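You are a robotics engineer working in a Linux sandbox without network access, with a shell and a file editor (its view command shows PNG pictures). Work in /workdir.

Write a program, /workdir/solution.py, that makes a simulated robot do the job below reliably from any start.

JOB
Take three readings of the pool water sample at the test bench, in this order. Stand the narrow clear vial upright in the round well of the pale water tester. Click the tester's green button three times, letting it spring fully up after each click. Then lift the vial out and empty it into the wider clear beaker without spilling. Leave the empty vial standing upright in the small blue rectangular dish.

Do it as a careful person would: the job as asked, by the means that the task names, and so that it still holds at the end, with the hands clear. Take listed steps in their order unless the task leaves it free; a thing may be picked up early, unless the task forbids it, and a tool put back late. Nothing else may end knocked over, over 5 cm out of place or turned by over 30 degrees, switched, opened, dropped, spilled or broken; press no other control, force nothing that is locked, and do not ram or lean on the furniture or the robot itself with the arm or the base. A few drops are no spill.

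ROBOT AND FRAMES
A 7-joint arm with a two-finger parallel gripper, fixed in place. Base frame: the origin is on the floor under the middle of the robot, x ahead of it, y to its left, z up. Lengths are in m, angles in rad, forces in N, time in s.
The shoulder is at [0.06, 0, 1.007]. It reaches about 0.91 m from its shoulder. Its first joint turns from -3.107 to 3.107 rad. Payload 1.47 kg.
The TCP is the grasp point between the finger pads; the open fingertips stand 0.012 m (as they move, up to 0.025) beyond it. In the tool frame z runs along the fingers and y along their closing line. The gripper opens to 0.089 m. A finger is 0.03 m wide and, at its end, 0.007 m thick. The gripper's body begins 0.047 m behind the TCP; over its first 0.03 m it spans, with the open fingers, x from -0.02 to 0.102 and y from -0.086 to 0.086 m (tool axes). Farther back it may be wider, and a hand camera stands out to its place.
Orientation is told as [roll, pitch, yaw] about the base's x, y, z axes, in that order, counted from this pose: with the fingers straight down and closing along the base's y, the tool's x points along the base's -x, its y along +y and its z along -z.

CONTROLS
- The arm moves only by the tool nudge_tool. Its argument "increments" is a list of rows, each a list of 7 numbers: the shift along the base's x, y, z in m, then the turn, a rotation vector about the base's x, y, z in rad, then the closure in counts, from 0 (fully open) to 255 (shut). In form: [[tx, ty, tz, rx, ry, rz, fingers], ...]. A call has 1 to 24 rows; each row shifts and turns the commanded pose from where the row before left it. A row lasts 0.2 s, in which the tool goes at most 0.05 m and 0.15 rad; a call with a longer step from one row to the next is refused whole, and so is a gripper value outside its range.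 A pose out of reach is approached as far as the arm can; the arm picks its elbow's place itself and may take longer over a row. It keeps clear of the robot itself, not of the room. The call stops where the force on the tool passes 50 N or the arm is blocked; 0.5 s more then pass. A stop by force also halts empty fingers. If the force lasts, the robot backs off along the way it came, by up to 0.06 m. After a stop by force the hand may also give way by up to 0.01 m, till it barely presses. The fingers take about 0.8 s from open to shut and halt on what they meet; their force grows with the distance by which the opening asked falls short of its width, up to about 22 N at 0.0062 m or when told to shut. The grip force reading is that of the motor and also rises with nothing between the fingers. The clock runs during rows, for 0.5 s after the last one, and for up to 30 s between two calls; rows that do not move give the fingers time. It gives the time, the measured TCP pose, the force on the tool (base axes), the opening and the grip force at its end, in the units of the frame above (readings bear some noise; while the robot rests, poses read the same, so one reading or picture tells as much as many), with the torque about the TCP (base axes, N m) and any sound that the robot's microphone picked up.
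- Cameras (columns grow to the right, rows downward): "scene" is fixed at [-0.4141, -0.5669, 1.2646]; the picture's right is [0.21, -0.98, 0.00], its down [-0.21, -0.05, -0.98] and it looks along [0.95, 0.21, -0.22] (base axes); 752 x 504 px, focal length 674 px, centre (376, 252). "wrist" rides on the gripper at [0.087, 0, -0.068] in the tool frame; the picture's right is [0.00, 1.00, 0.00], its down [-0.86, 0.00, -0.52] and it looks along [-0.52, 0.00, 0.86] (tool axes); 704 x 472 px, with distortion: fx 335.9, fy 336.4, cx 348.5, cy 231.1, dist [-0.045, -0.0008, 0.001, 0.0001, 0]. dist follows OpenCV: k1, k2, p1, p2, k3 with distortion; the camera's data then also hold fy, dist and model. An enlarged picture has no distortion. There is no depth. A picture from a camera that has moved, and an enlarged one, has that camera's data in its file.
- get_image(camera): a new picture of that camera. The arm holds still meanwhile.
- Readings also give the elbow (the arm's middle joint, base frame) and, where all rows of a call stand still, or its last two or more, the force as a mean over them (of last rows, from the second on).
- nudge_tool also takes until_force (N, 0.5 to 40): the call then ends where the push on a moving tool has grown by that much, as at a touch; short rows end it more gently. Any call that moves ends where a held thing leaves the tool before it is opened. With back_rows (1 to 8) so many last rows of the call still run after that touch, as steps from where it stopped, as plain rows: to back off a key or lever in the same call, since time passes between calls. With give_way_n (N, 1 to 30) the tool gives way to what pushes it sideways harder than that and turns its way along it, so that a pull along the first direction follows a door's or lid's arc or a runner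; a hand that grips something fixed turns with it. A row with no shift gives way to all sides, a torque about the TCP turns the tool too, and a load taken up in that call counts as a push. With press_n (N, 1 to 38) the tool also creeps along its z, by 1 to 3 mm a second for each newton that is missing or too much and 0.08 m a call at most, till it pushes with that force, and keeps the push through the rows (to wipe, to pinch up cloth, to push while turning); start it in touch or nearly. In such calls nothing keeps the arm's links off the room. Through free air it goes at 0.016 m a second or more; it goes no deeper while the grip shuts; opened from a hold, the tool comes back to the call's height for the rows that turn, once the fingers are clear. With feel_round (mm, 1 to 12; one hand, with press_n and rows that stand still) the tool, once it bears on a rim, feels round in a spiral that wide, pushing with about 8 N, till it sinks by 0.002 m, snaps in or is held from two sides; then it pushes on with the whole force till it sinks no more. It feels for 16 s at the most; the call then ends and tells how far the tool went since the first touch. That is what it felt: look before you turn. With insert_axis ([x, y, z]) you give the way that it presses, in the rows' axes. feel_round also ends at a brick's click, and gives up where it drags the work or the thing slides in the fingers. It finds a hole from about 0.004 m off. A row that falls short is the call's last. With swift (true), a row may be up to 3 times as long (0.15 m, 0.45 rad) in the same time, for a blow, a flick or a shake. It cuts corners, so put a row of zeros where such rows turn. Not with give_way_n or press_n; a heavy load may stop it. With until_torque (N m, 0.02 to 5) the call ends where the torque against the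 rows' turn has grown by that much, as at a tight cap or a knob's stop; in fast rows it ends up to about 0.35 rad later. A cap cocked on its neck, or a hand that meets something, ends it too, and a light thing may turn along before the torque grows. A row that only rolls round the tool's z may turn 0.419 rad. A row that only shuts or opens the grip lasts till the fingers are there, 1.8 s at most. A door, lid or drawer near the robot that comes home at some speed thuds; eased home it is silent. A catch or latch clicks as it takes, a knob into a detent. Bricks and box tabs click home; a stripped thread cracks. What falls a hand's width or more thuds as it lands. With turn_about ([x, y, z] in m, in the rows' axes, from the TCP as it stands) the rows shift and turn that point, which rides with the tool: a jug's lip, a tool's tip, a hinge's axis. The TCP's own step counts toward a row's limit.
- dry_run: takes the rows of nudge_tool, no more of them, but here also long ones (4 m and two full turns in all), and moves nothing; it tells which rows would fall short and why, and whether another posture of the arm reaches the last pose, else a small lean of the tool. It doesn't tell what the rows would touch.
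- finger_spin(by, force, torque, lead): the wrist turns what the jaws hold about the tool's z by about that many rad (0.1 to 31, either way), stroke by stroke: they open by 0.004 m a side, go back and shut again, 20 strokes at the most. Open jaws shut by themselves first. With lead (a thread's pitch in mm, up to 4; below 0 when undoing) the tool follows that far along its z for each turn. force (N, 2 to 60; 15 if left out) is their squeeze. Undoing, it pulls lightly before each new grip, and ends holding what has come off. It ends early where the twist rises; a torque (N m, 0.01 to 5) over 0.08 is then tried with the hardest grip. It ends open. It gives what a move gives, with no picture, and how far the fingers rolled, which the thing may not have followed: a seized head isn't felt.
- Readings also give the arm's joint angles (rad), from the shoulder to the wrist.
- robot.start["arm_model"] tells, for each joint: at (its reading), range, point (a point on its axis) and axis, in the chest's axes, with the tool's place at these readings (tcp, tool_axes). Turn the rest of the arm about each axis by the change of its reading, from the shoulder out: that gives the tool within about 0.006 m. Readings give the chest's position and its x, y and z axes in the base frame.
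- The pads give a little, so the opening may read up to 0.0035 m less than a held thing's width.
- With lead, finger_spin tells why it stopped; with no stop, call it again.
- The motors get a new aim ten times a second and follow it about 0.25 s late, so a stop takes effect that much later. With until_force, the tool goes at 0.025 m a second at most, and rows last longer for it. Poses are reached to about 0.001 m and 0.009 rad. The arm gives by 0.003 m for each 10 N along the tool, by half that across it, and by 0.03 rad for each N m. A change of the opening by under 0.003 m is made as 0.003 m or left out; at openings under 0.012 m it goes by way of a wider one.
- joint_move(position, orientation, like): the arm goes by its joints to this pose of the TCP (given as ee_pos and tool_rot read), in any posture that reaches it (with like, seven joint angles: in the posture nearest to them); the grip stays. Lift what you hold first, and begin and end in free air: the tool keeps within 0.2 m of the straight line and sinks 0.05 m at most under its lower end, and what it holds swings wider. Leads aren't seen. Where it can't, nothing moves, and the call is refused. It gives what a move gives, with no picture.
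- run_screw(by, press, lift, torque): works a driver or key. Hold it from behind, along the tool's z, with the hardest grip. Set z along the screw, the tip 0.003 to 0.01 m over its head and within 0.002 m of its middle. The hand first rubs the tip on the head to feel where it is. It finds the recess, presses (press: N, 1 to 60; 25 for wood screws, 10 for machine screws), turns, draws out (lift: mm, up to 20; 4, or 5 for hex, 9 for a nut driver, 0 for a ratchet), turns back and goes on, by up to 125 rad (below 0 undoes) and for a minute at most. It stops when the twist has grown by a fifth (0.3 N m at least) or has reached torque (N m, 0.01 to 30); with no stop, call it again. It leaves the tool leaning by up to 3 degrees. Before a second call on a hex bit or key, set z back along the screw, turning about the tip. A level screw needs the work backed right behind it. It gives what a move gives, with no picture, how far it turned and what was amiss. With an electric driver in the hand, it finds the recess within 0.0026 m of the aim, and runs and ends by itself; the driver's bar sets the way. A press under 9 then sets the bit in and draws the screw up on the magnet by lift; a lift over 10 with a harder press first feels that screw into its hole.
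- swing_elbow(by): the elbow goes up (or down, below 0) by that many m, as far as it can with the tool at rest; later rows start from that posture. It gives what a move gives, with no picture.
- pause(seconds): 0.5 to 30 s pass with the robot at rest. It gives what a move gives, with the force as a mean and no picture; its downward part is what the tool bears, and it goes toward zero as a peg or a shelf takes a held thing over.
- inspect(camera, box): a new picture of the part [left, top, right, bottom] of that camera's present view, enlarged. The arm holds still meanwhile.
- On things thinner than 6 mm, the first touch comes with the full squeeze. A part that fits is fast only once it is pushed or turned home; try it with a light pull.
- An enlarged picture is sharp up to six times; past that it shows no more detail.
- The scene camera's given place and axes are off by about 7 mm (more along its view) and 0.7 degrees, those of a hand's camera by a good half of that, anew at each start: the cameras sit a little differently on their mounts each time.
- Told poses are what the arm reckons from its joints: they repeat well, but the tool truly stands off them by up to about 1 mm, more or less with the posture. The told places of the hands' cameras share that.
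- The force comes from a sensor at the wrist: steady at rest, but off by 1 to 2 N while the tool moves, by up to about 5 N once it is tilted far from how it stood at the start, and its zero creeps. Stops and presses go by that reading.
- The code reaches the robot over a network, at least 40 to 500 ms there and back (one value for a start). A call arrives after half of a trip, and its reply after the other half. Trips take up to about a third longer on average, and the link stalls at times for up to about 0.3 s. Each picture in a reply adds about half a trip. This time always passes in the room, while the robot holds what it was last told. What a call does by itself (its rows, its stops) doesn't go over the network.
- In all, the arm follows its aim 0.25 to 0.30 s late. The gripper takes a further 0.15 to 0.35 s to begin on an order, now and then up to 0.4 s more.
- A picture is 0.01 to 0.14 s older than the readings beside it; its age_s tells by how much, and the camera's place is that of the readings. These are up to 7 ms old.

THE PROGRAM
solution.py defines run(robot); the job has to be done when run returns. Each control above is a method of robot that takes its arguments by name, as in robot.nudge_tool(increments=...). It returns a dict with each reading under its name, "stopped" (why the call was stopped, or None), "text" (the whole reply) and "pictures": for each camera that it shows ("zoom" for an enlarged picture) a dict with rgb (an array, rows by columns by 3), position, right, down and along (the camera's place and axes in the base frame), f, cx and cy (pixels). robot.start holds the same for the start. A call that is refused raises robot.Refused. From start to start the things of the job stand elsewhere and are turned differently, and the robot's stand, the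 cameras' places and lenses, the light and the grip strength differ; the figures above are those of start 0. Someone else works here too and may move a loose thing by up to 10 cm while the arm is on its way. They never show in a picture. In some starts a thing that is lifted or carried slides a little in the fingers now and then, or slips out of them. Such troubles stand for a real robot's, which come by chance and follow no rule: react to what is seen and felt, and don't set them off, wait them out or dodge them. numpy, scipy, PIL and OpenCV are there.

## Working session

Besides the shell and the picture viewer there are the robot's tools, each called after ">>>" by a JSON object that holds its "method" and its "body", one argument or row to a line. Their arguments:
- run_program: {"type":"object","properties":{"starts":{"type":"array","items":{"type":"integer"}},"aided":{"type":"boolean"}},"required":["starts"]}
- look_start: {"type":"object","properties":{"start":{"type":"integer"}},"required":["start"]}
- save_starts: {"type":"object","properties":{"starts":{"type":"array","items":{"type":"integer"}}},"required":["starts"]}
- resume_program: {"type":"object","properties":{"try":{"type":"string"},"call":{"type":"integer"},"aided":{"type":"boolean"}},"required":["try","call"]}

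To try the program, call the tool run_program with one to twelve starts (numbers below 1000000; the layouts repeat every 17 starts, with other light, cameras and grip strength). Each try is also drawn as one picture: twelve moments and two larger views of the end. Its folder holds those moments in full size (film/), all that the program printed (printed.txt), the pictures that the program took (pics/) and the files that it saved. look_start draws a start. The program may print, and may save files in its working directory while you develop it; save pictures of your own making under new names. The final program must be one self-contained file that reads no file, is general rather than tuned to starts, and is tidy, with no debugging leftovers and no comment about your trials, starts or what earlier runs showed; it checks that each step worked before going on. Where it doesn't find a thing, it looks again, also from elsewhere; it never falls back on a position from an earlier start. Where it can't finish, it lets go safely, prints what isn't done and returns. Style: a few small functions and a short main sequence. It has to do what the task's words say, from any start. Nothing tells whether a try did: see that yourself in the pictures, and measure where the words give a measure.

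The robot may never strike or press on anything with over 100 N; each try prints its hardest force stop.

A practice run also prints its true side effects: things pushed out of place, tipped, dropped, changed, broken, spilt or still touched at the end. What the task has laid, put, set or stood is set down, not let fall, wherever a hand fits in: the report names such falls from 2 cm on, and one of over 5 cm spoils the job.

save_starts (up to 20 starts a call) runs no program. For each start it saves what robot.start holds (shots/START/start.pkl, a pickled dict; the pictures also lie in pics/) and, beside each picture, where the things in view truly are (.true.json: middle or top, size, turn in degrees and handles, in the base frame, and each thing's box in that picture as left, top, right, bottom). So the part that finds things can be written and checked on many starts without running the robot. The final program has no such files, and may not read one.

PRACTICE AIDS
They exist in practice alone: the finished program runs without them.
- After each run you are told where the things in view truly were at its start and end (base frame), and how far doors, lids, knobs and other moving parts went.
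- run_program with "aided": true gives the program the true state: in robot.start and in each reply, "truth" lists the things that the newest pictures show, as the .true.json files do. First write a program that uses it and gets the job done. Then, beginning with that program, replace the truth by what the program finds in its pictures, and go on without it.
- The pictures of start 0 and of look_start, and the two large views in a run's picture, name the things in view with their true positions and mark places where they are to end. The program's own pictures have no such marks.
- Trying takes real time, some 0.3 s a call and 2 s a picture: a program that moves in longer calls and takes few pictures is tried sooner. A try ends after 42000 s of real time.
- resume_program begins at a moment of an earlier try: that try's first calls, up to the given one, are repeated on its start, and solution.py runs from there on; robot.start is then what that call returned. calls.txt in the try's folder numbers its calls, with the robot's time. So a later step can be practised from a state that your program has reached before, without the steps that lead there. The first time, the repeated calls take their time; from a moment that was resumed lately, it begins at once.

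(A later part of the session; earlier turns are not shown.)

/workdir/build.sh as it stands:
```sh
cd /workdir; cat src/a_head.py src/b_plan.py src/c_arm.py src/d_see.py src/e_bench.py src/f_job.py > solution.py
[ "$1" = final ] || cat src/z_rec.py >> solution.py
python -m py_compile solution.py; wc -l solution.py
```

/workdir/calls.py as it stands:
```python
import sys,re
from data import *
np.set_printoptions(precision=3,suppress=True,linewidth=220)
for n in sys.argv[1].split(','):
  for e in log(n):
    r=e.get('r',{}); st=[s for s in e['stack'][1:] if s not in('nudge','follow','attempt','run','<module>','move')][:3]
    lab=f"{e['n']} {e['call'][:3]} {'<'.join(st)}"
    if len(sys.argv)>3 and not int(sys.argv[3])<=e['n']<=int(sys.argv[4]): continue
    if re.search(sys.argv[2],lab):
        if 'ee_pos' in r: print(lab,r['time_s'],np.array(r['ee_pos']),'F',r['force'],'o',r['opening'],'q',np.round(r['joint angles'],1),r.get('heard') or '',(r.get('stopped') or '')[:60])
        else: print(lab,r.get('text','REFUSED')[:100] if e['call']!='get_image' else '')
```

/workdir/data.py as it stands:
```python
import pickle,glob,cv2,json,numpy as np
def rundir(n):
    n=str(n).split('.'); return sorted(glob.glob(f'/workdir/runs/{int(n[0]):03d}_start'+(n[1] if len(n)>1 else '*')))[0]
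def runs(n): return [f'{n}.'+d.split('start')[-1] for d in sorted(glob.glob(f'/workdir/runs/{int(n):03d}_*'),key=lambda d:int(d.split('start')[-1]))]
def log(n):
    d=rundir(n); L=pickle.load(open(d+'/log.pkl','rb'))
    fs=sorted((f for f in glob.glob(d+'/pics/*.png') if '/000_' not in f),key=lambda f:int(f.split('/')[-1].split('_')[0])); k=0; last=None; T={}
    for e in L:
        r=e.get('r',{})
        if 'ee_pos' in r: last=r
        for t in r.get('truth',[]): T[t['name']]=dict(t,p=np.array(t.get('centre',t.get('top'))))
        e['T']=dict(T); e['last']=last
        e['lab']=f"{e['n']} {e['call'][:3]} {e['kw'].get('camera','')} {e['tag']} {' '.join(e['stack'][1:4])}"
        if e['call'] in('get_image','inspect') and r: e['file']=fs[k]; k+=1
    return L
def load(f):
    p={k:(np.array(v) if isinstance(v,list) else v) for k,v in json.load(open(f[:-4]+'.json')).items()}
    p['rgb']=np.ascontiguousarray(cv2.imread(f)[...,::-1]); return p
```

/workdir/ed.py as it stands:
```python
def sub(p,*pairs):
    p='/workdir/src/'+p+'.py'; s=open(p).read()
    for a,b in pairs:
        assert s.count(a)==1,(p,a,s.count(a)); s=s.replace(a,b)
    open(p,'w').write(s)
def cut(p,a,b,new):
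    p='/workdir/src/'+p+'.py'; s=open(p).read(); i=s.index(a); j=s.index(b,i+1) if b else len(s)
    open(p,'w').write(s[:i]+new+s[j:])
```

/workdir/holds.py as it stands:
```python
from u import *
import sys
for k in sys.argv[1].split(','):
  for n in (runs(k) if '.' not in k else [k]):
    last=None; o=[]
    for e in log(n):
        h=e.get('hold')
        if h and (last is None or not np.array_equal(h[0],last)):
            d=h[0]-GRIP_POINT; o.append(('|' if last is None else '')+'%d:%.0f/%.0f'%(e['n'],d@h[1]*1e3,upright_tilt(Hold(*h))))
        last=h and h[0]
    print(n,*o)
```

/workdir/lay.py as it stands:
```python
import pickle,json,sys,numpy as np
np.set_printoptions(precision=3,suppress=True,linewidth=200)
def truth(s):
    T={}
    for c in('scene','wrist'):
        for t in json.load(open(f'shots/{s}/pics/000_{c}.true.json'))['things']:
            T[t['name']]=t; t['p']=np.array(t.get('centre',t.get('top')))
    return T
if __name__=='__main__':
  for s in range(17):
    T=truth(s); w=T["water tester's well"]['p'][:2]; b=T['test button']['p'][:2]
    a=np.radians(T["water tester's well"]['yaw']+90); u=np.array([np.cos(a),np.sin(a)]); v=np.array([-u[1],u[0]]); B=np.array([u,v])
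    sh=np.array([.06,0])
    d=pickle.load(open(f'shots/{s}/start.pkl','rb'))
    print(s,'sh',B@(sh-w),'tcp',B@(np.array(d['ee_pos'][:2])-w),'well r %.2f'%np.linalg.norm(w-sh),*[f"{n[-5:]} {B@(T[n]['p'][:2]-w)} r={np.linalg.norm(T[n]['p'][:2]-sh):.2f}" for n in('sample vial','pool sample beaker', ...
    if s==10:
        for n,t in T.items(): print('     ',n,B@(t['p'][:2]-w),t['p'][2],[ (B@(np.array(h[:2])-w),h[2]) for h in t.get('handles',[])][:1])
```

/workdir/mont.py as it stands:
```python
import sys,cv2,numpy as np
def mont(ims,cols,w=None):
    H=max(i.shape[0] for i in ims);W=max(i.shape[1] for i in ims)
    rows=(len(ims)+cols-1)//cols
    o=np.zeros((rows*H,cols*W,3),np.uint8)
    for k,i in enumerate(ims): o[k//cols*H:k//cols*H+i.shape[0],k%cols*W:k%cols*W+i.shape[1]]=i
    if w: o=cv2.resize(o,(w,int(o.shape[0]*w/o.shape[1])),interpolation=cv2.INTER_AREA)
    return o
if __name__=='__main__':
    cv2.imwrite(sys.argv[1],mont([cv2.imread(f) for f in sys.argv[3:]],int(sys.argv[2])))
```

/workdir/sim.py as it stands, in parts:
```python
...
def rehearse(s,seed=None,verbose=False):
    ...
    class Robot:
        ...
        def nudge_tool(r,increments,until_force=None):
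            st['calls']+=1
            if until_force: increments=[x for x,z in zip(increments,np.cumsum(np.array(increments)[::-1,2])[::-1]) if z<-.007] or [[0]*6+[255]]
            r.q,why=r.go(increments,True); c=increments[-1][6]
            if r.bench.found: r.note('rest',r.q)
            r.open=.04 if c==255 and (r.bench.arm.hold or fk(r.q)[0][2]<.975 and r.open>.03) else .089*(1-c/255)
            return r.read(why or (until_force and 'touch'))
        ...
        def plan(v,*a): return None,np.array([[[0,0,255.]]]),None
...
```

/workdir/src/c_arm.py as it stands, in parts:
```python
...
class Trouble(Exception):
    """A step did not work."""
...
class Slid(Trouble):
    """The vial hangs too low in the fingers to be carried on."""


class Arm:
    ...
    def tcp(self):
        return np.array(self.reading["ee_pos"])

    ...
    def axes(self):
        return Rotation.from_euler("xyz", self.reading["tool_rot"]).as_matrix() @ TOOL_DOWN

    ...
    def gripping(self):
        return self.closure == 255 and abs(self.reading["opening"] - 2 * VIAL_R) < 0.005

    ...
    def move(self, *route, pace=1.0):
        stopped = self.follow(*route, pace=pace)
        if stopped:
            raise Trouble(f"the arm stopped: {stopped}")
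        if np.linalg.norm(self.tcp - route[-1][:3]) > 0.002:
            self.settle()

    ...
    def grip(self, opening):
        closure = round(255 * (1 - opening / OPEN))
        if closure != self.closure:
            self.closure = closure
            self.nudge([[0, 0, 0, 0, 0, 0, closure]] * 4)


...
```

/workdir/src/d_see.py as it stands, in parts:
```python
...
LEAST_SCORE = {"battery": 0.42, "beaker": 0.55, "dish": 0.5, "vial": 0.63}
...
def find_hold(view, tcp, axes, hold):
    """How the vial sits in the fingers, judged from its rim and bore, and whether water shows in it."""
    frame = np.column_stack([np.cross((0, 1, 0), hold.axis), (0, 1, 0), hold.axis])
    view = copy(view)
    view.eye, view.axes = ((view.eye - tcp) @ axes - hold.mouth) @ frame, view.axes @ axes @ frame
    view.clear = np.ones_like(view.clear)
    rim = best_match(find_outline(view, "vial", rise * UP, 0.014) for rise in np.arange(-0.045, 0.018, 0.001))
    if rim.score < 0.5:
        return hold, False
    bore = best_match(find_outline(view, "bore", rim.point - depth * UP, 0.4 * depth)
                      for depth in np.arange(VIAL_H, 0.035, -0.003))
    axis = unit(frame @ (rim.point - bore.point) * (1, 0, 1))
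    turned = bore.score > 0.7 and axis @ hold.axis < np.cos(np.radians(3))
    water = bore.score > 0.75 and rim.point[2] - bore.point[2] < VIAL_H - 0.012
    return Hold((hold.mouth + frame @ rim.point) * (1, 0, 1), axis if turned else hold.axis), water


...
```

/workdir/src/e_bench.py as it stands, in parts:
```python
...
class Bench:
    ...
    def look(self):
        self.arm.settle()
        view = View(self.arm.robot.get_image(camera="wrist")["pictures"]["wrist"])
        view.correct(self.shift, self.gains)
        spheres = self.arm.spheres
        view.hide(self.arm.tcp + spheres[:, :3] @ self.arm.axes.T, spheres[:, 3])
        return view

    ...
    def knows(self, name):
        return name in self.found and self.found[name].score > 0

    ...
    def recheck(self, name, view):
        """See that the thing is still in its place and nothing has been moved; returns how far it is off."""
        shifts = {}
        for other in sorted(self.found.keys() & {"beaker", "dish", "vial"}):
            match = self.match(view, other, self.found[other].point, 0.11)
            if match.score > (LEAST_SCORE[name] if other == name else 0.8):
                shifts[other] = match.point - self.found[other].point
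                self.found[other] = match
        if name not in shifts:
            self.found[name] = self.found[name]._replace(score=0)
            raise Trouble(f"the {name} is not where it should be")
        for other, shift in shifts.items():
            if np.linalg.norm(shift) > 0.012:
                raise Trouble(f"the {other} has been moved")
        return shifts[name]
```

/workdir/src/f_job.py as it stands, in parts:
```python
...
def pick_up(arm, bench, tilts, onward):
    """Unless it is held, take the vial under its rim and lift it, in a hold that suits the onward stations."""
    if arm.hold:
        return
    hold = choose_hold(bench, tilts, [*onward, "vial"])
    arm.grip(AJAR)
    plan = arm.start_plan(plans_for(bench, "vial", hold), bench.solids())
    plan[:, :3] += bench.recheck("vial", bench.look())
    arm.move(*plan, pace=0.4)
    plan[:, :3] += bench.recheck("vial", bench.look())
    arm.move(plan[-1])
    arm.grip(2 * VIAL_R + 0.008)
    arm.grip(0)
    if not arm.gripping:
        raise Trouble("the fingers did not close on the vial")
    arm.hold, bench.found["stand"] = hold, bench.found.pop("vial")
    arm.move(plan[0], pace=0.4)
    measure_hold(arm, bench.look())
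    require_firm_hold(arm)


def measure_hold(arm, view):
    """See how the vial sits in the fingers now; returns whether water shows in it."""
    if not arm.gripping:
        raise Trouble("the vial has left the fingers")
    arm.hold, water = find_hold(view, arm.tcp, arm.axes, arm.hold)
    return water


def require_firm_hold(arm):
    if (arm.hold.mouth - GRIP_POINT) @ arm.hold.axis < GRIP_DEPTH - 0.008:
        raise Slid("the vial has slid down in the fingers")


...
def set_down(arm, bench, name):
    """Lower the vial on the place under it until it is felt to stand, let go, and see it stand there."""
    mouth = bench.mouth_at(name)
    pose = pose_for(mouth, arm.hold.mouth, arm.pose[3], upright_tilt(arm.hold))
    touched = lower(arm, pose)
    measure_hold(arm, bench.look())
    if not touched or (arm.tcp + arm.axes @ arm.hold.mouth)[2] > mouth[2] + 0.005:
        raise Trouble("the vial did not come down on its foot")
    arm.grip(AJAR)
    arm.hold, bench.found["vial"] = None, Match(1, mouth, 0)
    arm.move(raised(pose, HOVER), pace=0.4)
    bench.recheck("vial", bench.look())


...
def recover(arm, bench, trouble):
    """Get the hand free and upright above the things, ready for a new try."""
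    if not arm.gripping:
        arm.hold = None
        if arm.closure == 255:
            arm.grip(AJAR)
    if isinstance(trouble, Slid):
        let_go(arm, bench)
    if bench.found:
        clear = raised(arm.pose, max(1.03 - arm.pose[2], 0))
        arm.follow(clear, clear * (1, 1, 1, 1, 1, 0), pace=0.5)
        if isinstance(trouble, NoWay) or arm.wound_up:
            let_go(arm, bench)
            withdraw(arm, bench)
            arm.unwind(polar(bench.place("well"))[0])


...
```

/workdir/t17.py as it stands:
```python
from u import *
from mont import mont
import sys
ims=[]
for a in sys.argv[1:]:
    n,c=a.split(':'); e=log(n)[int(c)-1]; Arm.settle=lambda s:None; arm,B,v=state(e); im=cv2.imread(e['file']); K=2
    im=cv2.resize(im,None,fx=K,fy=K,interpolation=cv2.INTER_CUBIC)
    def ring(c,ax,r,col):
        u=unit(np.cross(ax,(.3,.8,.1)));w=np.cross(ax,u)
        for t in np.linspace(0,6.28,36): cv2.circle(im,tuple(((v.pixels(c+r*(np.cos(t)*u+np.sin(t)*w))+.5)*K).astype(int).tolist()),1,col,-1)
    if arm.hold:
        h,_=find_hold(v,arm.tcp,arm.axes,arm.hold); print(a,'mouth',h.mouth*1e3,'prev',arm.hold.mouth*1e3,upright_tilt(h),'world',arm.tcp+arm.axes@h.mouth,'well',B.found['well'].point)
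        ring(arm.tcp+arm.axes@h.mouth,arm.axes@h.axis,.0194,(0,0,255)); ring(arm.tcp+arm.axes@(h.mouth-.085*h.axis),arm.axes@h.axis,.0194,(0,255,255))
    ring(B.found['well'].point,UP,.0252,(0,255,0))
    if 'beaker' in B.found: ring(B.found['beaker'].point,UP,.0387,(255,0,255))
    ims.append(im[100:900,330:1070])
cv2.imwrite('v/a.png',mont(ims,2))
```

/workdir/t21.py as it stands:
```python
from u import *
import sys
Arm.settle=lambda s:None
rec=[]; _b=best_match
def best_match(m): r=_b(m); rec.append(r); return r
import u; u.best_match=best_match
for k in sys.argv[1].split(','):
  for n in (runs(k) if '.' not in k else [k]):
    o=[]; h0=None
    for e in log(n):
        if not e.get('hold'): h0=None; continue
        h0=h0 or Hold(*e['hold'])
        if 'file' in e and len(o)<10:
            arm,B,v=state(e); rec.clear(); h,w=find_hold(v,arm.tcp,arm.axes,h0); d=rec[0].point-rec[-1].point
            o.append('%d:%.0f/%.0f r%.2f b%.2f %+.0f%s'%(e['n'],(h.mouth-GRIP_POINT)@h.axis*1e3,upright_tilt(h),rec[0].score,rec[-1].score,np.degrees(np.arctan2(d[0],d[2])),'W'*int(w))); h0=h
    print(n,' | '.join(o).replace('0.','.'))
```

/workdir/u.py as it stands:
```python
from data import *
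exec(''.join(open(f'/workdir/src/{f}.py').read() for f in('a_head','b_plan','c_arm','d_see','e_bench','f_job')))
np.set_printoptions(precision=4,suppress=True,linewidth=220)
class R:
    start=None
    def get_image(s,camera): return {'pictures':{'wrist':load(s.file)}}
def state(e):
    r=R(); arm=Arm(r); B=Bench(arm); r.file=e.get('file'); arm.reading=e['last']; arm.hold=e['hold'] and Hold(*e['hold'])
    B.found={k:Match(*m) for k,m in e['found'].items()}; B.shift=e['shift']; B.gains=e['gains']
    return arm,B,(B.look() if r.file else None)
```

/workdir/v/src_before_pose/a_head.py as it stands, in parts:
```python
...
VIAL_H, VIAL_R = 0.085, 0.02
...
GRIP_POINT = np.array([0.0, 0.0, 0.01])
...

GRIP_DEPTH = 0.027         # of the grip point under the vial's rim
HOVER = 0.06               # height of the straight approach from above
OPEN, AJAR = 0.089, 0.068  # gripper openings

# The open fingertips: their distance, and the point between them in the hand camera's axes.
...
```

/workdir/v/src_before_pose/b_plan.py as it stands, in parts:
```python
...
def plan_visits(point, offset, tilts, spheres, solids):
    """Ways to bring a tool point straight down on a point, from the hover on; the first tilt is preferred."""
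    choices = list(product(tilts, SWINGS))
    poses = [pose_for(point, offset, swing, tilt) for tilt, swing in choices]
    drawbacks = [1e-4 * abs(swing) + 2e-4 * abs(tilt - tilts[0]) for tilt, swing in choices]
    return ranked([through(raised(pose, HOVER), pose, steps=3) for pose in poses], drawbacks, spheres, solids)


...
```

View /workdir/v/a.png

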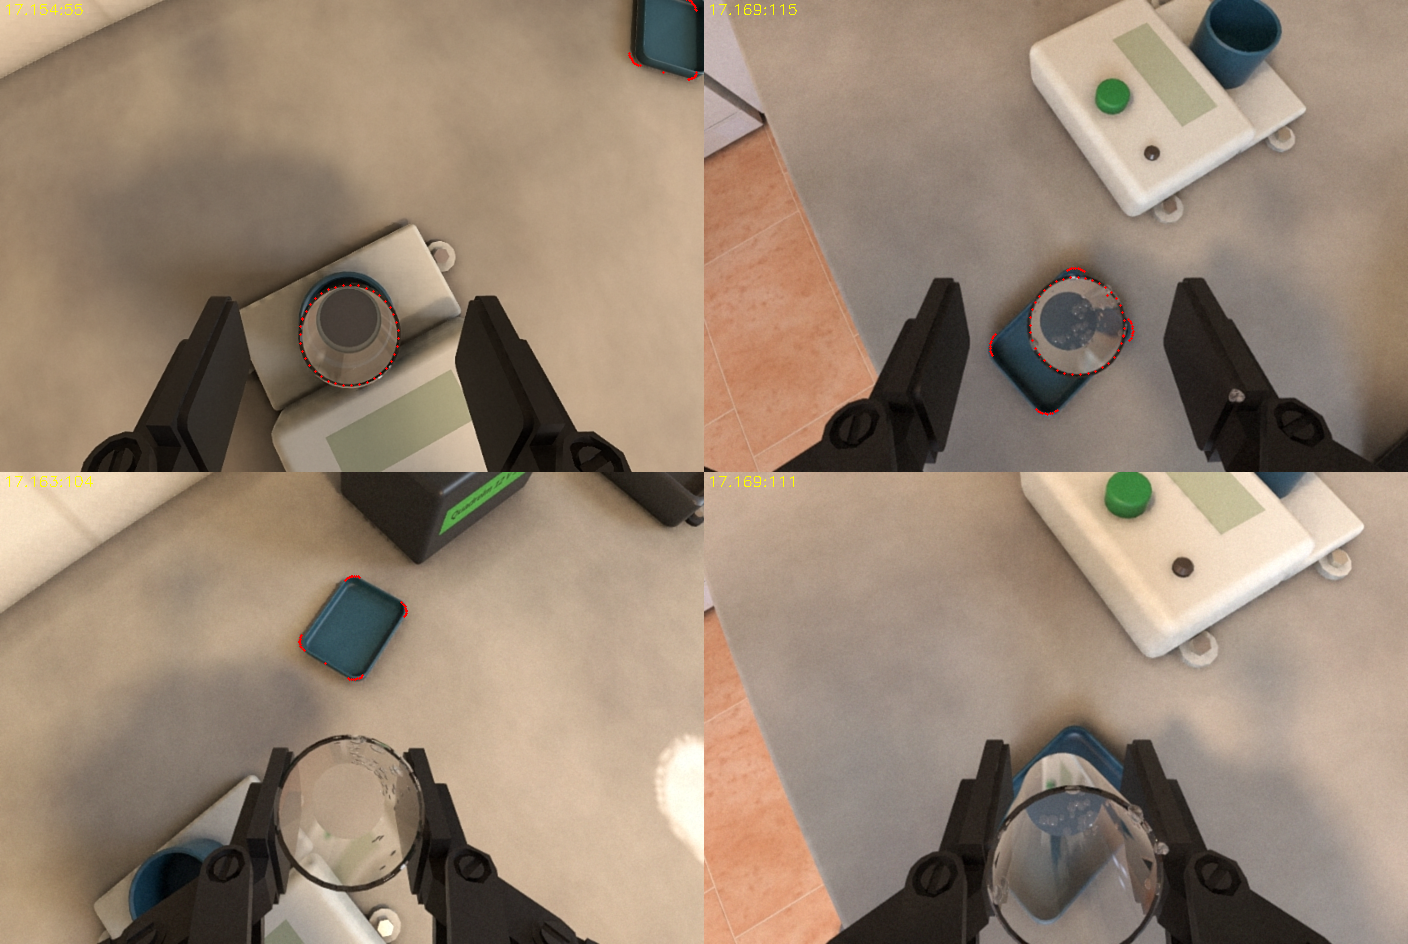

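```bash
cd /workdir && python calls.py 17.169 'nud|get|pau' 83 104 | cut -c1-200; python t21.py 17.169; python t17.py 17.169:91 17.169:99 17.169:107 17.169:111;  python - <<'E'
from u import *
for n in runs(17)+runs(16)+['10.134','8.124']:
    print(n,[(e['r']['grip_force'],e['r']['opening']) for e in log(n) if e.get('hold') and 'grip_force' in e.get('r',{})][::8])
E
```

```text
83 nud grip<pick_up<empty_vial 131.2 [0.332 0.71  0.961] F [0.1, -0.2, -0.2] o 0.0401 q [ 1.4  0.6 -0.3  1.6 -0.1  0.2  0.4]  
84 nud pick_up<empty_vial 133.5 [0.332 0.711 1.022] F [0.1, 0.2, -1.0] o 0.0401 q [ 1.4  0.6 -0.3  1.5 -0.1  0.3  0.4]  
85 pau look<pick_up<empty_vial 134.6 [0.332 0.71  1.021] F [0.0, 0.2, -0.9] o 0.0401 q [ 1.4  0.6 -0.3  1.5 -0.1  0.3  0.4]  
86 get pick_up<empty_vial<_run_code 
88 nud start_plan<empty_vial 141.6 [0.041 0.737 1.044] F [-0.1, -0.1, -0.8] o 0.0401 q [ 1.1  0.6  0.5  1.3  0.4  0.8 -1.1]  
89 nud empty_vial<_run_code 146.5 [0.043 0.749 1.046] F [-0.2, -0.4, -1.1] o 0.0401 q [ 1.2  0.7  0.4  1.2  0.5  0.9 -0.4]  
90 pau look<empty_vial<_run_code 147.6 [0.043 0.749 1.046] F [-0.4, -0.4, -1.1] o 0.0401 q [ 1.2  0.7  0.4  1.2  0.5  0.9 -0.4]  
91 get empty_vial<_run_code<_run_module_as_main 
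92 nud empty_vial<_run_code 154.2 [0.051 0.767 1.021] F [-0.1, -0.1, -1.0] o 0.0401 q [1.2 0.7 0.3 1.2 0.6 0.8 0.1]  
93 nud empty_vial<_run_code 158.3 [0.067 0.782 1.025] F [0.1, -0.3, -0.4] o 0.0391 q [1.2 0.8 0.3 1.2 1.  0.8 0.8]  
94 nud empty_vial<_run_code 162.4 [0.077 0.787 1.03 ] F [0.3, -0.1, -0.4] o 0.0391 q [1.2 0.8 0.3 1.2 1.1 0.8 1.2]  
95 pau _run_code<_run_module_as_main 165.1 [0.077 0.788 1.03 ] F [0.1, -0.1, -0.4] o 0.0391 q [1.2 0.8 0.3 1.2 1.1 0.8 1.2]  
96 nud empty_vial<_run_code 170.2 [0.052 0.768 1.02 ] F [0.2, -0.2, -0.6] o 0.0391 q [1.2 0.7 0.3 1.2 0.7 0.8 0.1]  
97 nud empty_vial<_run_code 175.3 [0.042 0.735 1.043] F [-0.3, 0.3, -0.5] o 0.0384 q [ 1.1  0.6  0.5  1.3  0.5  0.8 -1.1]  
98 pau look<empty_vial<_run_code 176.4 [0.042 0.735 1.043] F [-0.3, 0.3, -0.4] o 0.0384 q [ 1.1  0.6  0.5  1.3  0.5  0.8 -1.1]  
99 get empty_vial<_run_code<_run_module_as_main 
101 nud start_plan<look_at<park_vial 183.0 [0.265 0.357 1.024] F [-0.3, -0.2, -0.9] o 0.0384 q [ 0.6 -0.6  0.2  2.6  1.   0.8 -1.4]  
102 pau look<look_at<park_vial 184.2 [0.265 0.357 1.024] F [-0.4, -0.1, -1.0] o 0.0384 q [ 0.6 -0.6  0.2  2.6  1.   0.8 -1.4]  
103 get look_at<park_vial<_run_code 
17.169 43:27/40 r.87 b.85 +0W | 47:28/40 r.85 b.91 -0 | 52:27/40 r.81 b.89 -0 | 86:27/45 r.86 b.93 +0 | 91:28/45 r.90 b.86 +1W | 99:27/45 r.77 b.55 +3 | 103:25/45 r.72 b.35 +6 | 107:25/45 r.72 b.59 +9 | 111:22/45 r.71 b.53 +13 | 129:28/45 r.79 b.73 +0
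17.169:91 mouth [19.799   0.     -9.7989] prev [18.9841  0.     -9.1996] 45.0 world [0.0502 0.761  1.0623] well [0.3363 0.7171 0.928 ]
17.169:99 mouth [ 16.5412   0.     -11.6425] prev [19.799   0.     -9.7989] 45.0 world [0.0395 0.7371 1.0632] well [0.3363 0.7171 0.928 ]
17.169:107 mouth [ 10.5577   0.     -14.7976] prev [ 10.5802   0.     -14.7751] 45.0 world [0.2609 0.4849 1.0296] well [0.3363 0.7171 0.928 ]
17.169:111 mouth [  4.7575   0.     -16.3552] prev [ 10.5577   0.     -14.7976] 45.0 world [0.2626 0.4806 0.9686] well [0.3363 0.7171 0.928 ]
17.154 [(27.9, 0.0399), (27.9, 0.0383), (28.1, 0.0383), (28.5, 0.0383)]
17.156 [(21.5, 0.0403), (22.1, 0.0391), (21.5, 0.0391), (21.2, 0.0391)]
17.159 [(28.6, 0.0403), (27.3, 0.0403), (27.2, 0.0403), (27.3, 0.0403)]
17.162 [(0.0, 0.0288)]
17.163 [(27.5, 0.0405), (27.5, 0.04), (27.5, 0.04), (27.8, 0.04)]
17.164 [(22.7, 0.0393), (23.0, 0.0403), (22.7, 0.0397), (22.4, 0.0389)]
17.165 [(26.6, 0.0389), (27.3, 0.0405), (26.9, 0.0405), (27.5, 0.0405)]
17.166 [(27.4, 0.0406), (27.6, 0.0386), (26.9, 0.0386), (27.2, 0.0386)]
17.167 [(21.5, 0.0399), (21.8, 0.0399), (22.2, 0.0388), (21.4, 0.0388)]
17.168 [(27.8, 0.0389), (26.8, 0.0404), (26.4, 0.04), (25.4, 0.04)]
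17.169 [(27.6, 0.0403), (0.1, 0.0679), (28.1, 0.0391), (27.9, 0.0384), (27.2, 0.0389)]
16.153 [(27.6, 0.04), (27.7, 0.0387), (26.5, 0.0384), (26.9, 0.0384)]
16.154 [(26.5, 0.0396), (27.2, 0.0389), (27.6, 0.0389), (28.5, 0.0389), (27.4, 0.0389), (27.9, 0.0389), (28.2, 0.0389), (28.1, 0.0383), (27.7, 0.0383), (27.5, 0.0383), (27.5, 0.0383)]
16.155 [(27.2, 0.0389), (27.7, 0.0384), (28.0, 0.0384), (28.0, 0.0384)]
16.156 [(21.8, 0.0391), (21.9, 0.0391), (21.3, 0.0391), (20.8, 0.0389), (20.9, 0.0389), (20.7, 0.0389), (21.3, 0.0389), (20.8, 0.0389)]
16.157 [(26.3, 0.04), (27.2, 0.0393), (27.4, 0.0387), (26.4, 0.0387), (26.5, 0.0387)]
16.158 [(28.0, 0.0406), (27.4, 0.0382), (26.4, 0.0382), (27.3, 0.0382)]
16.159 [(27.8, 0.0403), (27.6, 0.0403), (27.5, 0.0403), (27.8, 0.0403), (28.3, 0.0403), (27.1, 0.0403), (27.6, 0.0403), (27.9, 0.0403)]
16.160 [(28.1, 0.0397), (27.1, 0.0403), (26.4, 0.0403), (25.7, 0.04)]
16.161 [(24.6, 0.0389), (24.9, 0.0389), (24.6, 0.0384), (24.4, 0.0384), (24.2, 0.0384)]
10.134 [(1.2, 0.0268), (0.1, 0.0684), (22.0, 0.0385), (21.2, 0.0385)]
8.124 [(21.6, 0.0405)]
```

View /workdir/v/a.png

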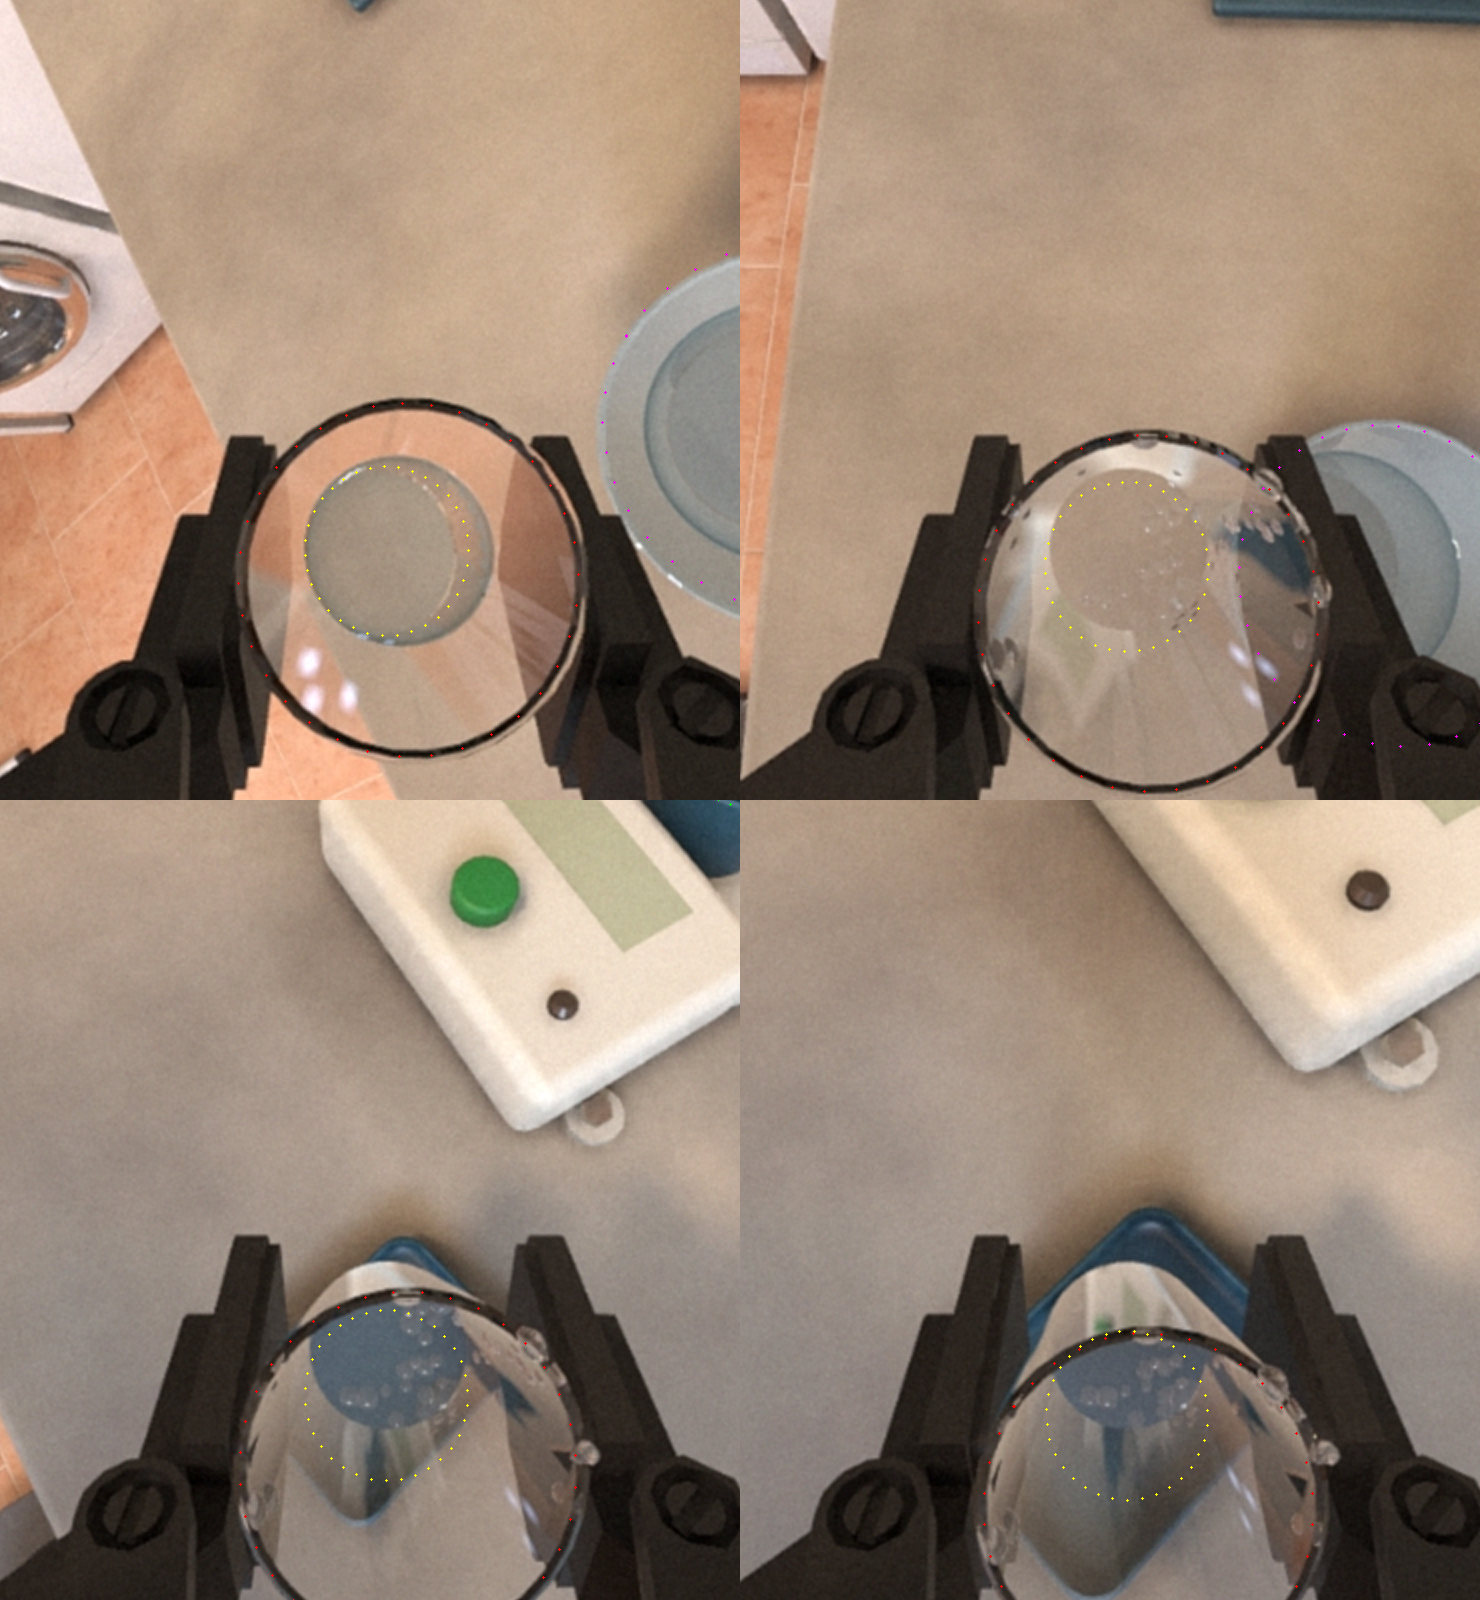

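```bash
cd /workdir && python - <<'E'
from ed import *
sub('a_head',('''GRIP_DEPTH = 0.027         # of the grip point under the vial's rim
HOVER = 0.06               # height of the straight approach from above
OPEN, AJAR = 0.089, 0.068  # gripper openings
''','''GRIP_DEPTH = 0.027                       # of the grip point under the vial's rim
HOVER = 0.06                             # height of the straight approach from above
OPEN, AJAR, TIGHT = 0.089, 0.068, 0.031  # gripper openings
'''))
sub('b_plan',('pose, steps=3)','pose, steps=4)'))
sub('c_arm',('''        return self.closure == 255 and abs(self.reading["opening"] - 2 * VIAL_R) < 0.005''','''        return abs(self.reading["opening"] - 2 * VIAL_R) < 0.005'''))
sub('d_see',('bore.score > 0.7 and axis','bore.score > 0.5 and axis'))
cut('e_bench','        shifts = {}',None,'''        before = dict(self.found)
        self.found[name] = before[name]._replace(score=0)
        for other in sorted(before.keys() & {"beaker", "dish", "vial"}):
            match = self.match(view, other, before[other].point, 0.11)
            if match.score > (LEAST_SCORE[name] if other == name else 0.8):
                self.found[other] = match
        if not self.knows(name):
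            raise Trouble(f"the {name} is not where it should be")
        for other, match in before.items():
            if np.linalg.norm(self.found[other].point - match.point) > (0.012 if other == name else 0.02):
                raise Trouble(f"the {other} has been moved")
        return self.found[name].point - before[name].point
''')
sub('f_job',('''    arm.grip(0)
    if not arm.gripping:
        raise Trouble("the fingers did not''','''    arm.grip(TIGHT)
    if not arm.gripping:
        raise Trouble("the fingers did not'''),
('''    arm.move(plan[0], pace=0.4)
    measure_hold(arm, bench.look())
    require_firm_hold(arm)
''','''    for pose in plan[-2::-1]:
        arm.move(pose, pace=0.4)
        measure_hold(arm, bench.look())
        require_firm_hold(arm)
'''),
('''    if (arm.hold.mouth - GRIP_POINT) @ arm.hold.axis < GRIP_DEPTH - 0.008:
        raise Slid("the vial has slid down in the fingers")''','''    if np.linalg.norm(arm.hold.mouth - GRIP_DEPTH * arm.hold.axis - GRIP_POINT) > 0.009:
        raise Slid("the vial has slid in the fingers")'''),
('''    if not touched or (arm.tcp + arm.axes @ arm.hold.mouth)[2] > mouth[2] + 0.005:
''','''    height, upright = arm.tcp[2] + arm.axes[2] @ arm.hold.mouth, arm.axes[2] @ arm.hold.axis > 0.99
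    if not touched or not upright or height > mouth[2] + 0.005:
'''),
('''        if arm.closure == 255:
''','''        if arm.closure:
'''))
sub('c_arm',('The vial hangs too low in the fingers to be carried on.','The vial has slid too far in the fingers to be carried on.'))
E
sed -i 's/r.open=.04 if c==255 and (r.bench.arm.hold or fk(r.q)\[0\]\[2\]<.975 and r.open>.03) else/r.open=.04 if 150<c<200 else/; s/\[\[0\]\*6+\[255\]\]/[[0]*6+[166]]/' sim.py; python -c "
from sim import *
print(rehearse(75,75)[0])"; sh build.sh
```

```text
75 75 t115 rest((0.068), 'start_plan<look_at') full((0.072), 'grip<set_down') way0.068 room0.064 q357 [1.36 0.92 1.41] ['empty_vial: forced 4', 'Done.']
982 solution.py
```

>>> {"method": "run_program", "body": {
  "starts": [162,169,157,134,124]
}}

```text
start 162: the program ran to its end; ended at 240 s after 140 calls; force stops 0; side effects: none; picture: runs/018_start162/film.png
truly, at the start (base frame, m): sample vial middle [0.542, 0.114, 0.923], turned -5.0 degrees; water tester's well top [0.76, 0.223, 0.895], turned -45.0 degrees; test button middle [0.682, 0.145, 0.925], slid to -0.0 (shut 0.0, open 0.004); pool sample beaker middle [0.498, 0.213, 0.925], turned 31.0 degrees; reagent dish middle [0.8, -0.142, 0.885], turned 149.0 degrees
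truly, at the end (base frame, m): sample vial middle [0.796, -0.142, 0.927], turned -83.0 degrees; water tester's well top [0.76, 0.223, 0.895], turned -45.0 degrees; test button middle [0.682, 0.145, 0.925], slid to -0.0 (shut 0.0, open 0.004); pool sample beaker middle [0.498, 0.213, 0.925], turned 31.0 degrees; reagent dish middle [0.8, -0.142, 0.885], turned 149.0 degrees
truly, parts that move: test button slides from 0 (shut) to 4 (open) mm: -0 at the start, -0 to 4 on the way, -0 at the end; caps drawer slides from 0 (shut) to 121 (open) mm: 0 at the start, 0 to 0 on the way, 0 at the end; keys drawer slides from 0 (shut) to 121 (open) mm: 0 at the start, 0 to 0 on the way, 0 at the end; can press lever turns from 0 (shut) to 80 (open) degrees: -0 at the start, -0 to -0 on the way, -0 at the end; hooks drawer slides from 0 (shut) to 121 (open) mm: 0 at the start, 0 to 0 on the way, 0 at the end; screws drawer slides from 0 (shut) to 121 (open) mm: 0 at the start, 0 to 0 on the way, 0 at the end
105 empty_vial: the vial has shifted in the fingers
140 Done.

start 169: the program ran to its end; ended at 232 s after 131 calls; force stops 0; side effects: none; picture: runs/018_start169/film.png
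truly, at the start (base frame, m): sample vial middle [0.143, 0.546, 0.923], turned 59.0 degrees; water tester's well top [0.336, 0.718, 0.895], turned -45.0 degrees; test button middle [0.258, 0.64, 0.925], slid to -0.0 (shut 0.0, open 0.004); pool sample beaker middle [0.089, 0.782, 0.925], turned 15.0 degrees; reagent dish middle [0.261, 0.484, 0.885], turned -123.0 degrees
truly, at the end (base frame, m): sample vial middle [0.262, 0.487, 0.927], turned 33.0 degrees; water tester's well top [0.336, 0.718, 0.895], turned -45.0 degrees; test button middle [0.258, 0.64, 0.925], slid to -0.0 (shut 0.0, open 0.004); pool sample beaker middle [0.089, 0.782, 0.925], turned 15.0 degrees; reagent dish middle [0.261, 0.484, 0.885], turned -123.0 degrees; golf trolley battery middle [0.558, 0.431, 0.945], turned -45.0 degrees
truly, parts that move: test button slides from 0 (shut) to 4 (open) mm: -0 at the start, -0 to 4 on the way, -0 at the end; reagent drawer slides from 0 (shut) to 361 (open) mm: 0 at the start, 0 to 0 on the way, 0 at the end; unions drawer slides from 0 (shut) to 121 (open) mm: 0 at the start, 0 to 0 on the way, 0 at the end; socket switch turns from -7 (shut) to 7 (open) degrees: -7 at the start, -7 to -7 on the way, -7 at the end; caps drawer slides from 0 (shut) to 121 (open) mm: 0 at the start, 0 to 0 on the way, 0 at the end; can press lever turns from 0 (shut) to 80 (open) degrees: -0 at the start, -0 to -0 on the way, -0 at the end
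131 Done.

start 157: the program ran to its end; ended at 387 s after 240 calls; force stops 0; side effects: none; picture: runs/018_start157/film.png
truly, at the start (base frame, m): sample vial middle [0.215, 0.344, 0.923], turned -14.0 degrees; water tester's well top [0.619, 0.293, 0.895], turned -45.0 degrees; test button middle [0.541, 0.216, 0.925], slid to -0.0 (shut 0.0, open 0.004); pool sample beaker middle [0.654, 0.494, 0.925], turned -75.0 degrees; reagent dish middle [0.386, 0.116, 0.885], turned 178.0 degrees
truly, at the end (base frame, m): sample vial middle [0.388, 0.115, 0.927], turned 24.0 degrees; water tester's well top [0.619, 0.293, 0.895], turned -45.0 degrees; test button middle [0.541, 0.216, 0.925], slid to -0.0 (shut 0.0, open 0.004); pool sample beaker middle [0.654, 0.494, 0.925], turned -75.0 degrees; reagent dish middle [0.386, 0.116, 0.885], turned 178.0 degrees; unions drawer middle [0.648, 0.549, 1.264], slid to 0.0 (shut 0.0, open 0.121)
truly, parts that move: test button slides from 0 (shut) to 4 (open) mm: -0 at the start, -0 to 4 on the way, -0 at the end; unions drawer slides from 0 (shut) to 121 (open) mm: 0 at the start, 0 to 0 on the way, 0 at the end; reagent drawer slides from 0 (shut) to 361 (open) mm: 0 at the start, 0 to 0 on the way, 0 at the end; caps drawer slides from 0 (shut) to 121 (open) mm: 0 at the start, 0 to 0 on the way, 0 at the end; corks drawer slides from 0 (shut) to 121 (open) mm: 0 at the start, 0 to 0 on the way, 0 at the end; keys drawer slides from 0 (shut) to 121 (open) mm: 0 at the start, 0 to 0 on the way, 0 at the end; can press lever turns from 0 (shut) to 80 (open) degrees: -0 at the start, -0 to -0 on the way, -0 at the end
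131 park_vial: the vial stands off the middle of the dish
151 park_vial: the vial has slid in the fingers
199 park_vial: the vial stands off the middle of the dish
240 Done.

start 134: the program ran to its end; ended at 293 s after 159 calls; force stops 0; side effects: none; picture: runs/018_start134/film.png
truly, at the start (base frame, m): sample vial middle [0.426, 0.256, 0.923], turned 36.0 degrees; water tester's well top [0.595, 0.32, 0.895], turned -90.0 degrees; test button middle [0.485, 0.32, 0.925], slid to -0.0 (shut 0.0, open 0.004); pool sample beaker middle [0.357, 0.53, 0.925], turned 148.0 degrees; reagent dish middle [0.316, 0.182, 0.885], turned -116.0 degrees
truly, at the end (base frame, m): sample vial middle [0.316, 0.184, 0.927], turned 152.0 degrees; water tester's well top [0.595, 0.32, 0.895], turned -90.0 degrees; test button middle [0.485, 0.32, 0.925], slid to -0.0 (shut 0.0, open 0.004); pool sample beaker middle [0.357, 0.53, 0.925], turned 148.0 degrees; reagent dish middle [0.316, 0.182, 0.885], turned -116.0 degrees; golf trolley battery middle [0.519, -0.04, 0.945], turned -90.0 degrees; unions drawer middle [0.797, 0.48, 1.264], slid to 0.0 (shut 0.0, open 0.121)
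truly, parts that move: test button slides from 0 (shut) to 4 (open) mm: -0 at the start, -0 to 4 on the way, -0 at the end; unions drawer slides from 0 (shut) to 121 (open) mm: 0 at the start, 0 to 0 on the way, 0 at the end; socket switch turns from -7 (shut) to 7 (open) degrees: -7 at the start, -7 to -7 on the way, -7 at the end; caps drawer slides from 0 (shut) to 121 (open) mm: 0 at the start, 0 to 0 on the way, 0 at the end; can press lever turns from 0 (shut) to 80 (open) degrees: -0 at the start, -0 to -0 on the way, -0 at the end
43 load_tester: the vial has slid in the fingers
159 Done.

start 124: the program ran to its end; ended at 428 s after 232 calls; force stops 0; side effects: vial is still touched; picture: runs/018_start124/film.png
truly, at the start (base frame, m): sample vial middle [0.289, 0.79, 0.923], turned -11.0 degrees; water tester's well top [0.336, 0.576, 0.895], turned -45.0 degrees; test button middle [0.258, 0.498, 0.925], slid to -0.0 (shut 0.0, open 0.004); pool sample beaker middle [0.415, 0.646, 0.925], turned -34.0 degrees; reagent dish middle [0.622, 0.615, 0.885], turned -37.0 degrees
truly, at the end (base frame, m): sample vial middle [0.264, 0.41, 1.169], turned -12.0 degrees; water tester's well top [0.336, 0.576, 0.895], turned -45.0 degrees; test button middle [0.258, 0.498, 0.925], slid to -0.0 (shut 0.0, open 0.004); pool sample beaker middle [0.415, 0.646, 0.925], turned -34.0 degrees; reagent dish middle [0.622, 0.615, 0.885], turned -37.0 degrees; unions drawer middle [0.366, 0.832, 1.264], slid to 0.0 (shut 0.0, open 0.121)
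truly, parts that move: test button slides from 0 (shut) to 4 (open) mm: -0 at the start, -0 to 4 on the way, -0 at the end; unions drawer slides from 0 (shut) to 121 (open) mm: 0 at the start, 0 to 0 on the way, 0 at the end; caps drawer slides from 0 (shut) to 121 (open) mm: 0 at the start, 0 to 0 on the way, 0 at the end; corks drawer slides from 0 (shut) to 121 (open) mm: 0 at the start, 0 to 0 on the way, 0 at the end; can press lever turns from 0 (shut) to 80 (open) degrees: -0 at the start, -0 to -0 on the way, -0 at the end; pins drawer slides from 0 (shut) to 121 (open) mm: 0 at the start, 0 to 0 on the way, 0 at the end
112 park_vial: the vial has slid in the fingers
129 park_vial: the vial did not come down on its foot
130 park_vial: the vial has slid in the fingers
142 park_vial: the vial did not come down on its foot
143 park_vial: the vial has slid in the fingers
155 park_vial: the vial did not come down on its foot
156 park_vial: the vial has slid in the fingers
169 park_vial: the vial did not come down on its foot
182 let_go: the vial did not come down on its foot
199 let_go: the vial did not come down on its foot
204 let_go: the vial did not come down on its foot
209 let_go: the vial did not come down on its foot
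214 let_go: the vial did not come down on its foot
219 let_go: the vial did not come down on its foot
224 let_go: the vial did not come down on its foot
229 let_go: the vial did not come down on its foot
232 Not done: park_vial
```

```bash
cd /workdir && python holds.py 18; python calls.py 18.124 'nud|get' 104 132 | cut -c1-200; python t17.py 18.124:102 18.124:112 18.124:117 18.124:129 2>&1 | tail -5
```

```text
18.124 |43:27/40 46:27/40 49:27/40 52:26/40 56:26/40 60:26/40 |91:27/45 94:26/45 97:26/45 100:26/45 105:25/45 113:23/61 118:23/65 130:19/65 143:19/70 156:15/77 170:17/69 183:12/75 200:8/84 205:11/84 210:11/84 215:10/84 220:11/84 225:11/84 230:11/84
18.134 |41:27/40 44:8/40 48:8/40 |63:27/40 66:28/40 69:29/40 72:29/40 76:27/40 86:25/36 |117:27/50 120:29/50 123:29/50 126:29/50 132:29/50 140:29/50 144:29/50 148:28/50 152:29/50
18.157 |42:27/40 45:27/40 48:26/40 51:27/40 55:27/40 60:27/40 |91:27/50 94:27/50 97:27/50 100:27/50 105:27/50 113:29/50 118:30/50 122:27/43 126:27/43 |143:27/45 146:26/45 149:26/45 152:3/24 156:8/24 |172:27/50 175:27/50 178:27/50 181:27/50 186:27/50 190:27/50 194:27/50 |212:27/50 215:27/50 218:27/50 221:27/50 225:26/50 229:27/50 233:26/50
18.162 |42:27/40 45:29/40 48:28/40 52:28/40 56:28/40 60:28/40 |91:27/45 94:28/45 97:28/45 100:28/45 105:22/40 112:23/40 120:23/40 125:20/40 129:22/36 133:23/36
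18.169 |41:27/40 44:27/40 47:27/40 50:27/40 54:27/40 59:27/40 |90:27/45 93:27/45 96:27/45 99:27/45 104:27/45 112:27/45 116:27/45 120:27/45 124:27/45
104 get empty_vial<_run_code<_run_module_as_main 
105 nud empty_vial<_run_code 188.4 [0.374 0.65  1.021] F [0.2, -0.1, -0.3] o 0.0384 q [0.7 0.6 0.4 1.5 0.7 0.7 0. ]  
106 nud empty_vial<_run_code 192.6 [0.395 0.657 1.025] F [0.4, 0.1, -0.2] o 0.0384 q [0.6 0.6 0.4 1.4 1.  0.7 0.7]  
107 nud empty_vial<_run_code 196.9 [0.406 0.656 1.03 ] F [0.4, -0.3, -0.3] o 0.0384 q [0.6 0.6 0.4 1.4 1.2 0.8 1. ]  
109 nud empty_vial<_run_code 204.9 [0.376 0.651 1.02 ] F [0.4, -0.1, -0.3] o 0.0384 q [0.7 0.6 0.4 1.4 0.8 0.7 0. ]  
110 nud empty_vial<_run_code 210.2 [0.351 0.627 1.044] F [0.4, -0.3, -0.1] o 0.0384 q [ 0.5  0.5  0.6  1.6  0.5  0.7 -1.2]  
112 get empty_vial<_run_code<_run_module_as_main 
114 nud start_plan<carry_to<let_go 217.3 [0.344 0.6   1.042] F [0.3, -0.3, -0.3] o 0.0384 q [ 1.7  0.2 -0.6  2.1 -0.2 -0.   0.3]  
115 nud start_plan<carry_to<let_go 221.1 [0.339 0.578 1.024] F [0.1, -0.6, -0.7] o 0.0384 q [ 2.2  0.5 -1.1  1.9 -0.9  0.6  1.7]  
117 get carry_to<let_go<recover 
118 nud lower<set_down<let_go 226.4 [0.339 0.577 1.007] F [0.2, -0.3, -0.4] o 0.0384 q [ 2.2  0.5 -1.   1.9 -1.1  0.6  1.9]  
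119 nud lower<set_down<let_go 228.5 [0.339 0.577 0.995] F [-0.1, -1.0, 0.7] o 0.0384 q [ 2.2  0.5 -1.   1.9 -1.1  0.6  2. ]  stopped in row 7: the force on the tool changed by as much a
120 nud lower<set_down<let_go 230.0 [0.342 0.578 1.   ] F [0.6, -0.7, -0.3] o 0.0384 q [ 2.2  0.5 -1.   1.9 -1.1  0.6  2. ]  
121 nud lower<set_down<let_go 231.6 [0.342 0.578 0.998] F [0.2, -0.8, 0.2] o 0.0384 q [ 2.2  0.5 -1.   1.9 -1.1  0.6  2. ]  stopped in row 4: the force on the tool changed by as much a
122 nud lower<set_down<let_go 233.1 [0.339 0.581 1.004] F [0.4, -0.4, -0.8] o 0.0384 q [ 2.2  0.5 -1.   1.9 -1.1  0.6  1.9]  
123 nud lower<set_down<let_go 235.0 [0.339 0.581 0.998] F [0.0, -0.7, 0.5] o 0.0384 q [ 2.2  0.5 -1.   1.9 -1.1  0.6  1.9]  stopped in row 5: the force on the tool changed by as much a
124 nud lower<set_down<let_go 236.4 [0.337 0.577 1.003] F [0.4, -0.6, -0.7] o 0.0384 q [ 2.2  0.5 -1.   1.9 -1.1  0.6  2. ]  
125 nud lower<set_down<let_go 238.3 [0.336 0.578 0.997] F [0.0, -1.0, 0.1] o 0.0384 q [ 2.2  0.5 -1.   1.9 -1.2  0.6  2. ]  stopped in row 6: the force on the tool changed by as much a
126 nud lower<set_down<let_go 239.8 [0.339 0.574 1.002] F [0.4, -0.5, -1.1] o 0.0384 q [ 2.2  0.5 -1.   1.9 -1.2  0.6  2. ]  
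127 nud lower<set_down<let_go 241.6 [0.338 0.575 0.997] F [-0.4, -0.9, 0.6] o 0.0384 q [ 2.2  0.5 -1.   1.9 -1.2  0.6  2. ]  stopped in row 5: the force on the tool changed by as much a
129 get set_down<let_go<recover 
130 nud recover<_run_code<_run_module_as_main 246.8 [0.339 0.575 1.03 ] F [0.1, -0.3, -1.1] o 0.0384 q [ 2.2  0.4 -1.   1.9 -1.1  0.7  1.9]  
131 nud lower<set_down<let_go 248.4 [0.342 0.578 1.011] F [0.2, -0.6, -0.9] o 0.0384 q [ 2.2  0.5 -1.   1.9 -1.1  0.6  1.9]  
132 nud lower<set_down<let_go 250.7 [0.341 0.578 0.998] F [-0.3, -0.7, 0.3] o 0.0384 q [ 2.2  0.5 -1.   1.9 -1.1  0.6  2. ]  stopped in row 7: the force on the tool changed by as much a
Traceback (most recent call last):
  File "/workdir/t17.py", line 6, in <module>
    n,c=a.split(':'); e=log(n)[int(c)-1]; Arm.settle=lambda s:None; arm,B,v=state(e); im=cv2.imread(e['file']); K=2
                                                                                                    ~^^^^^^^^
KeyError: 'file'
```

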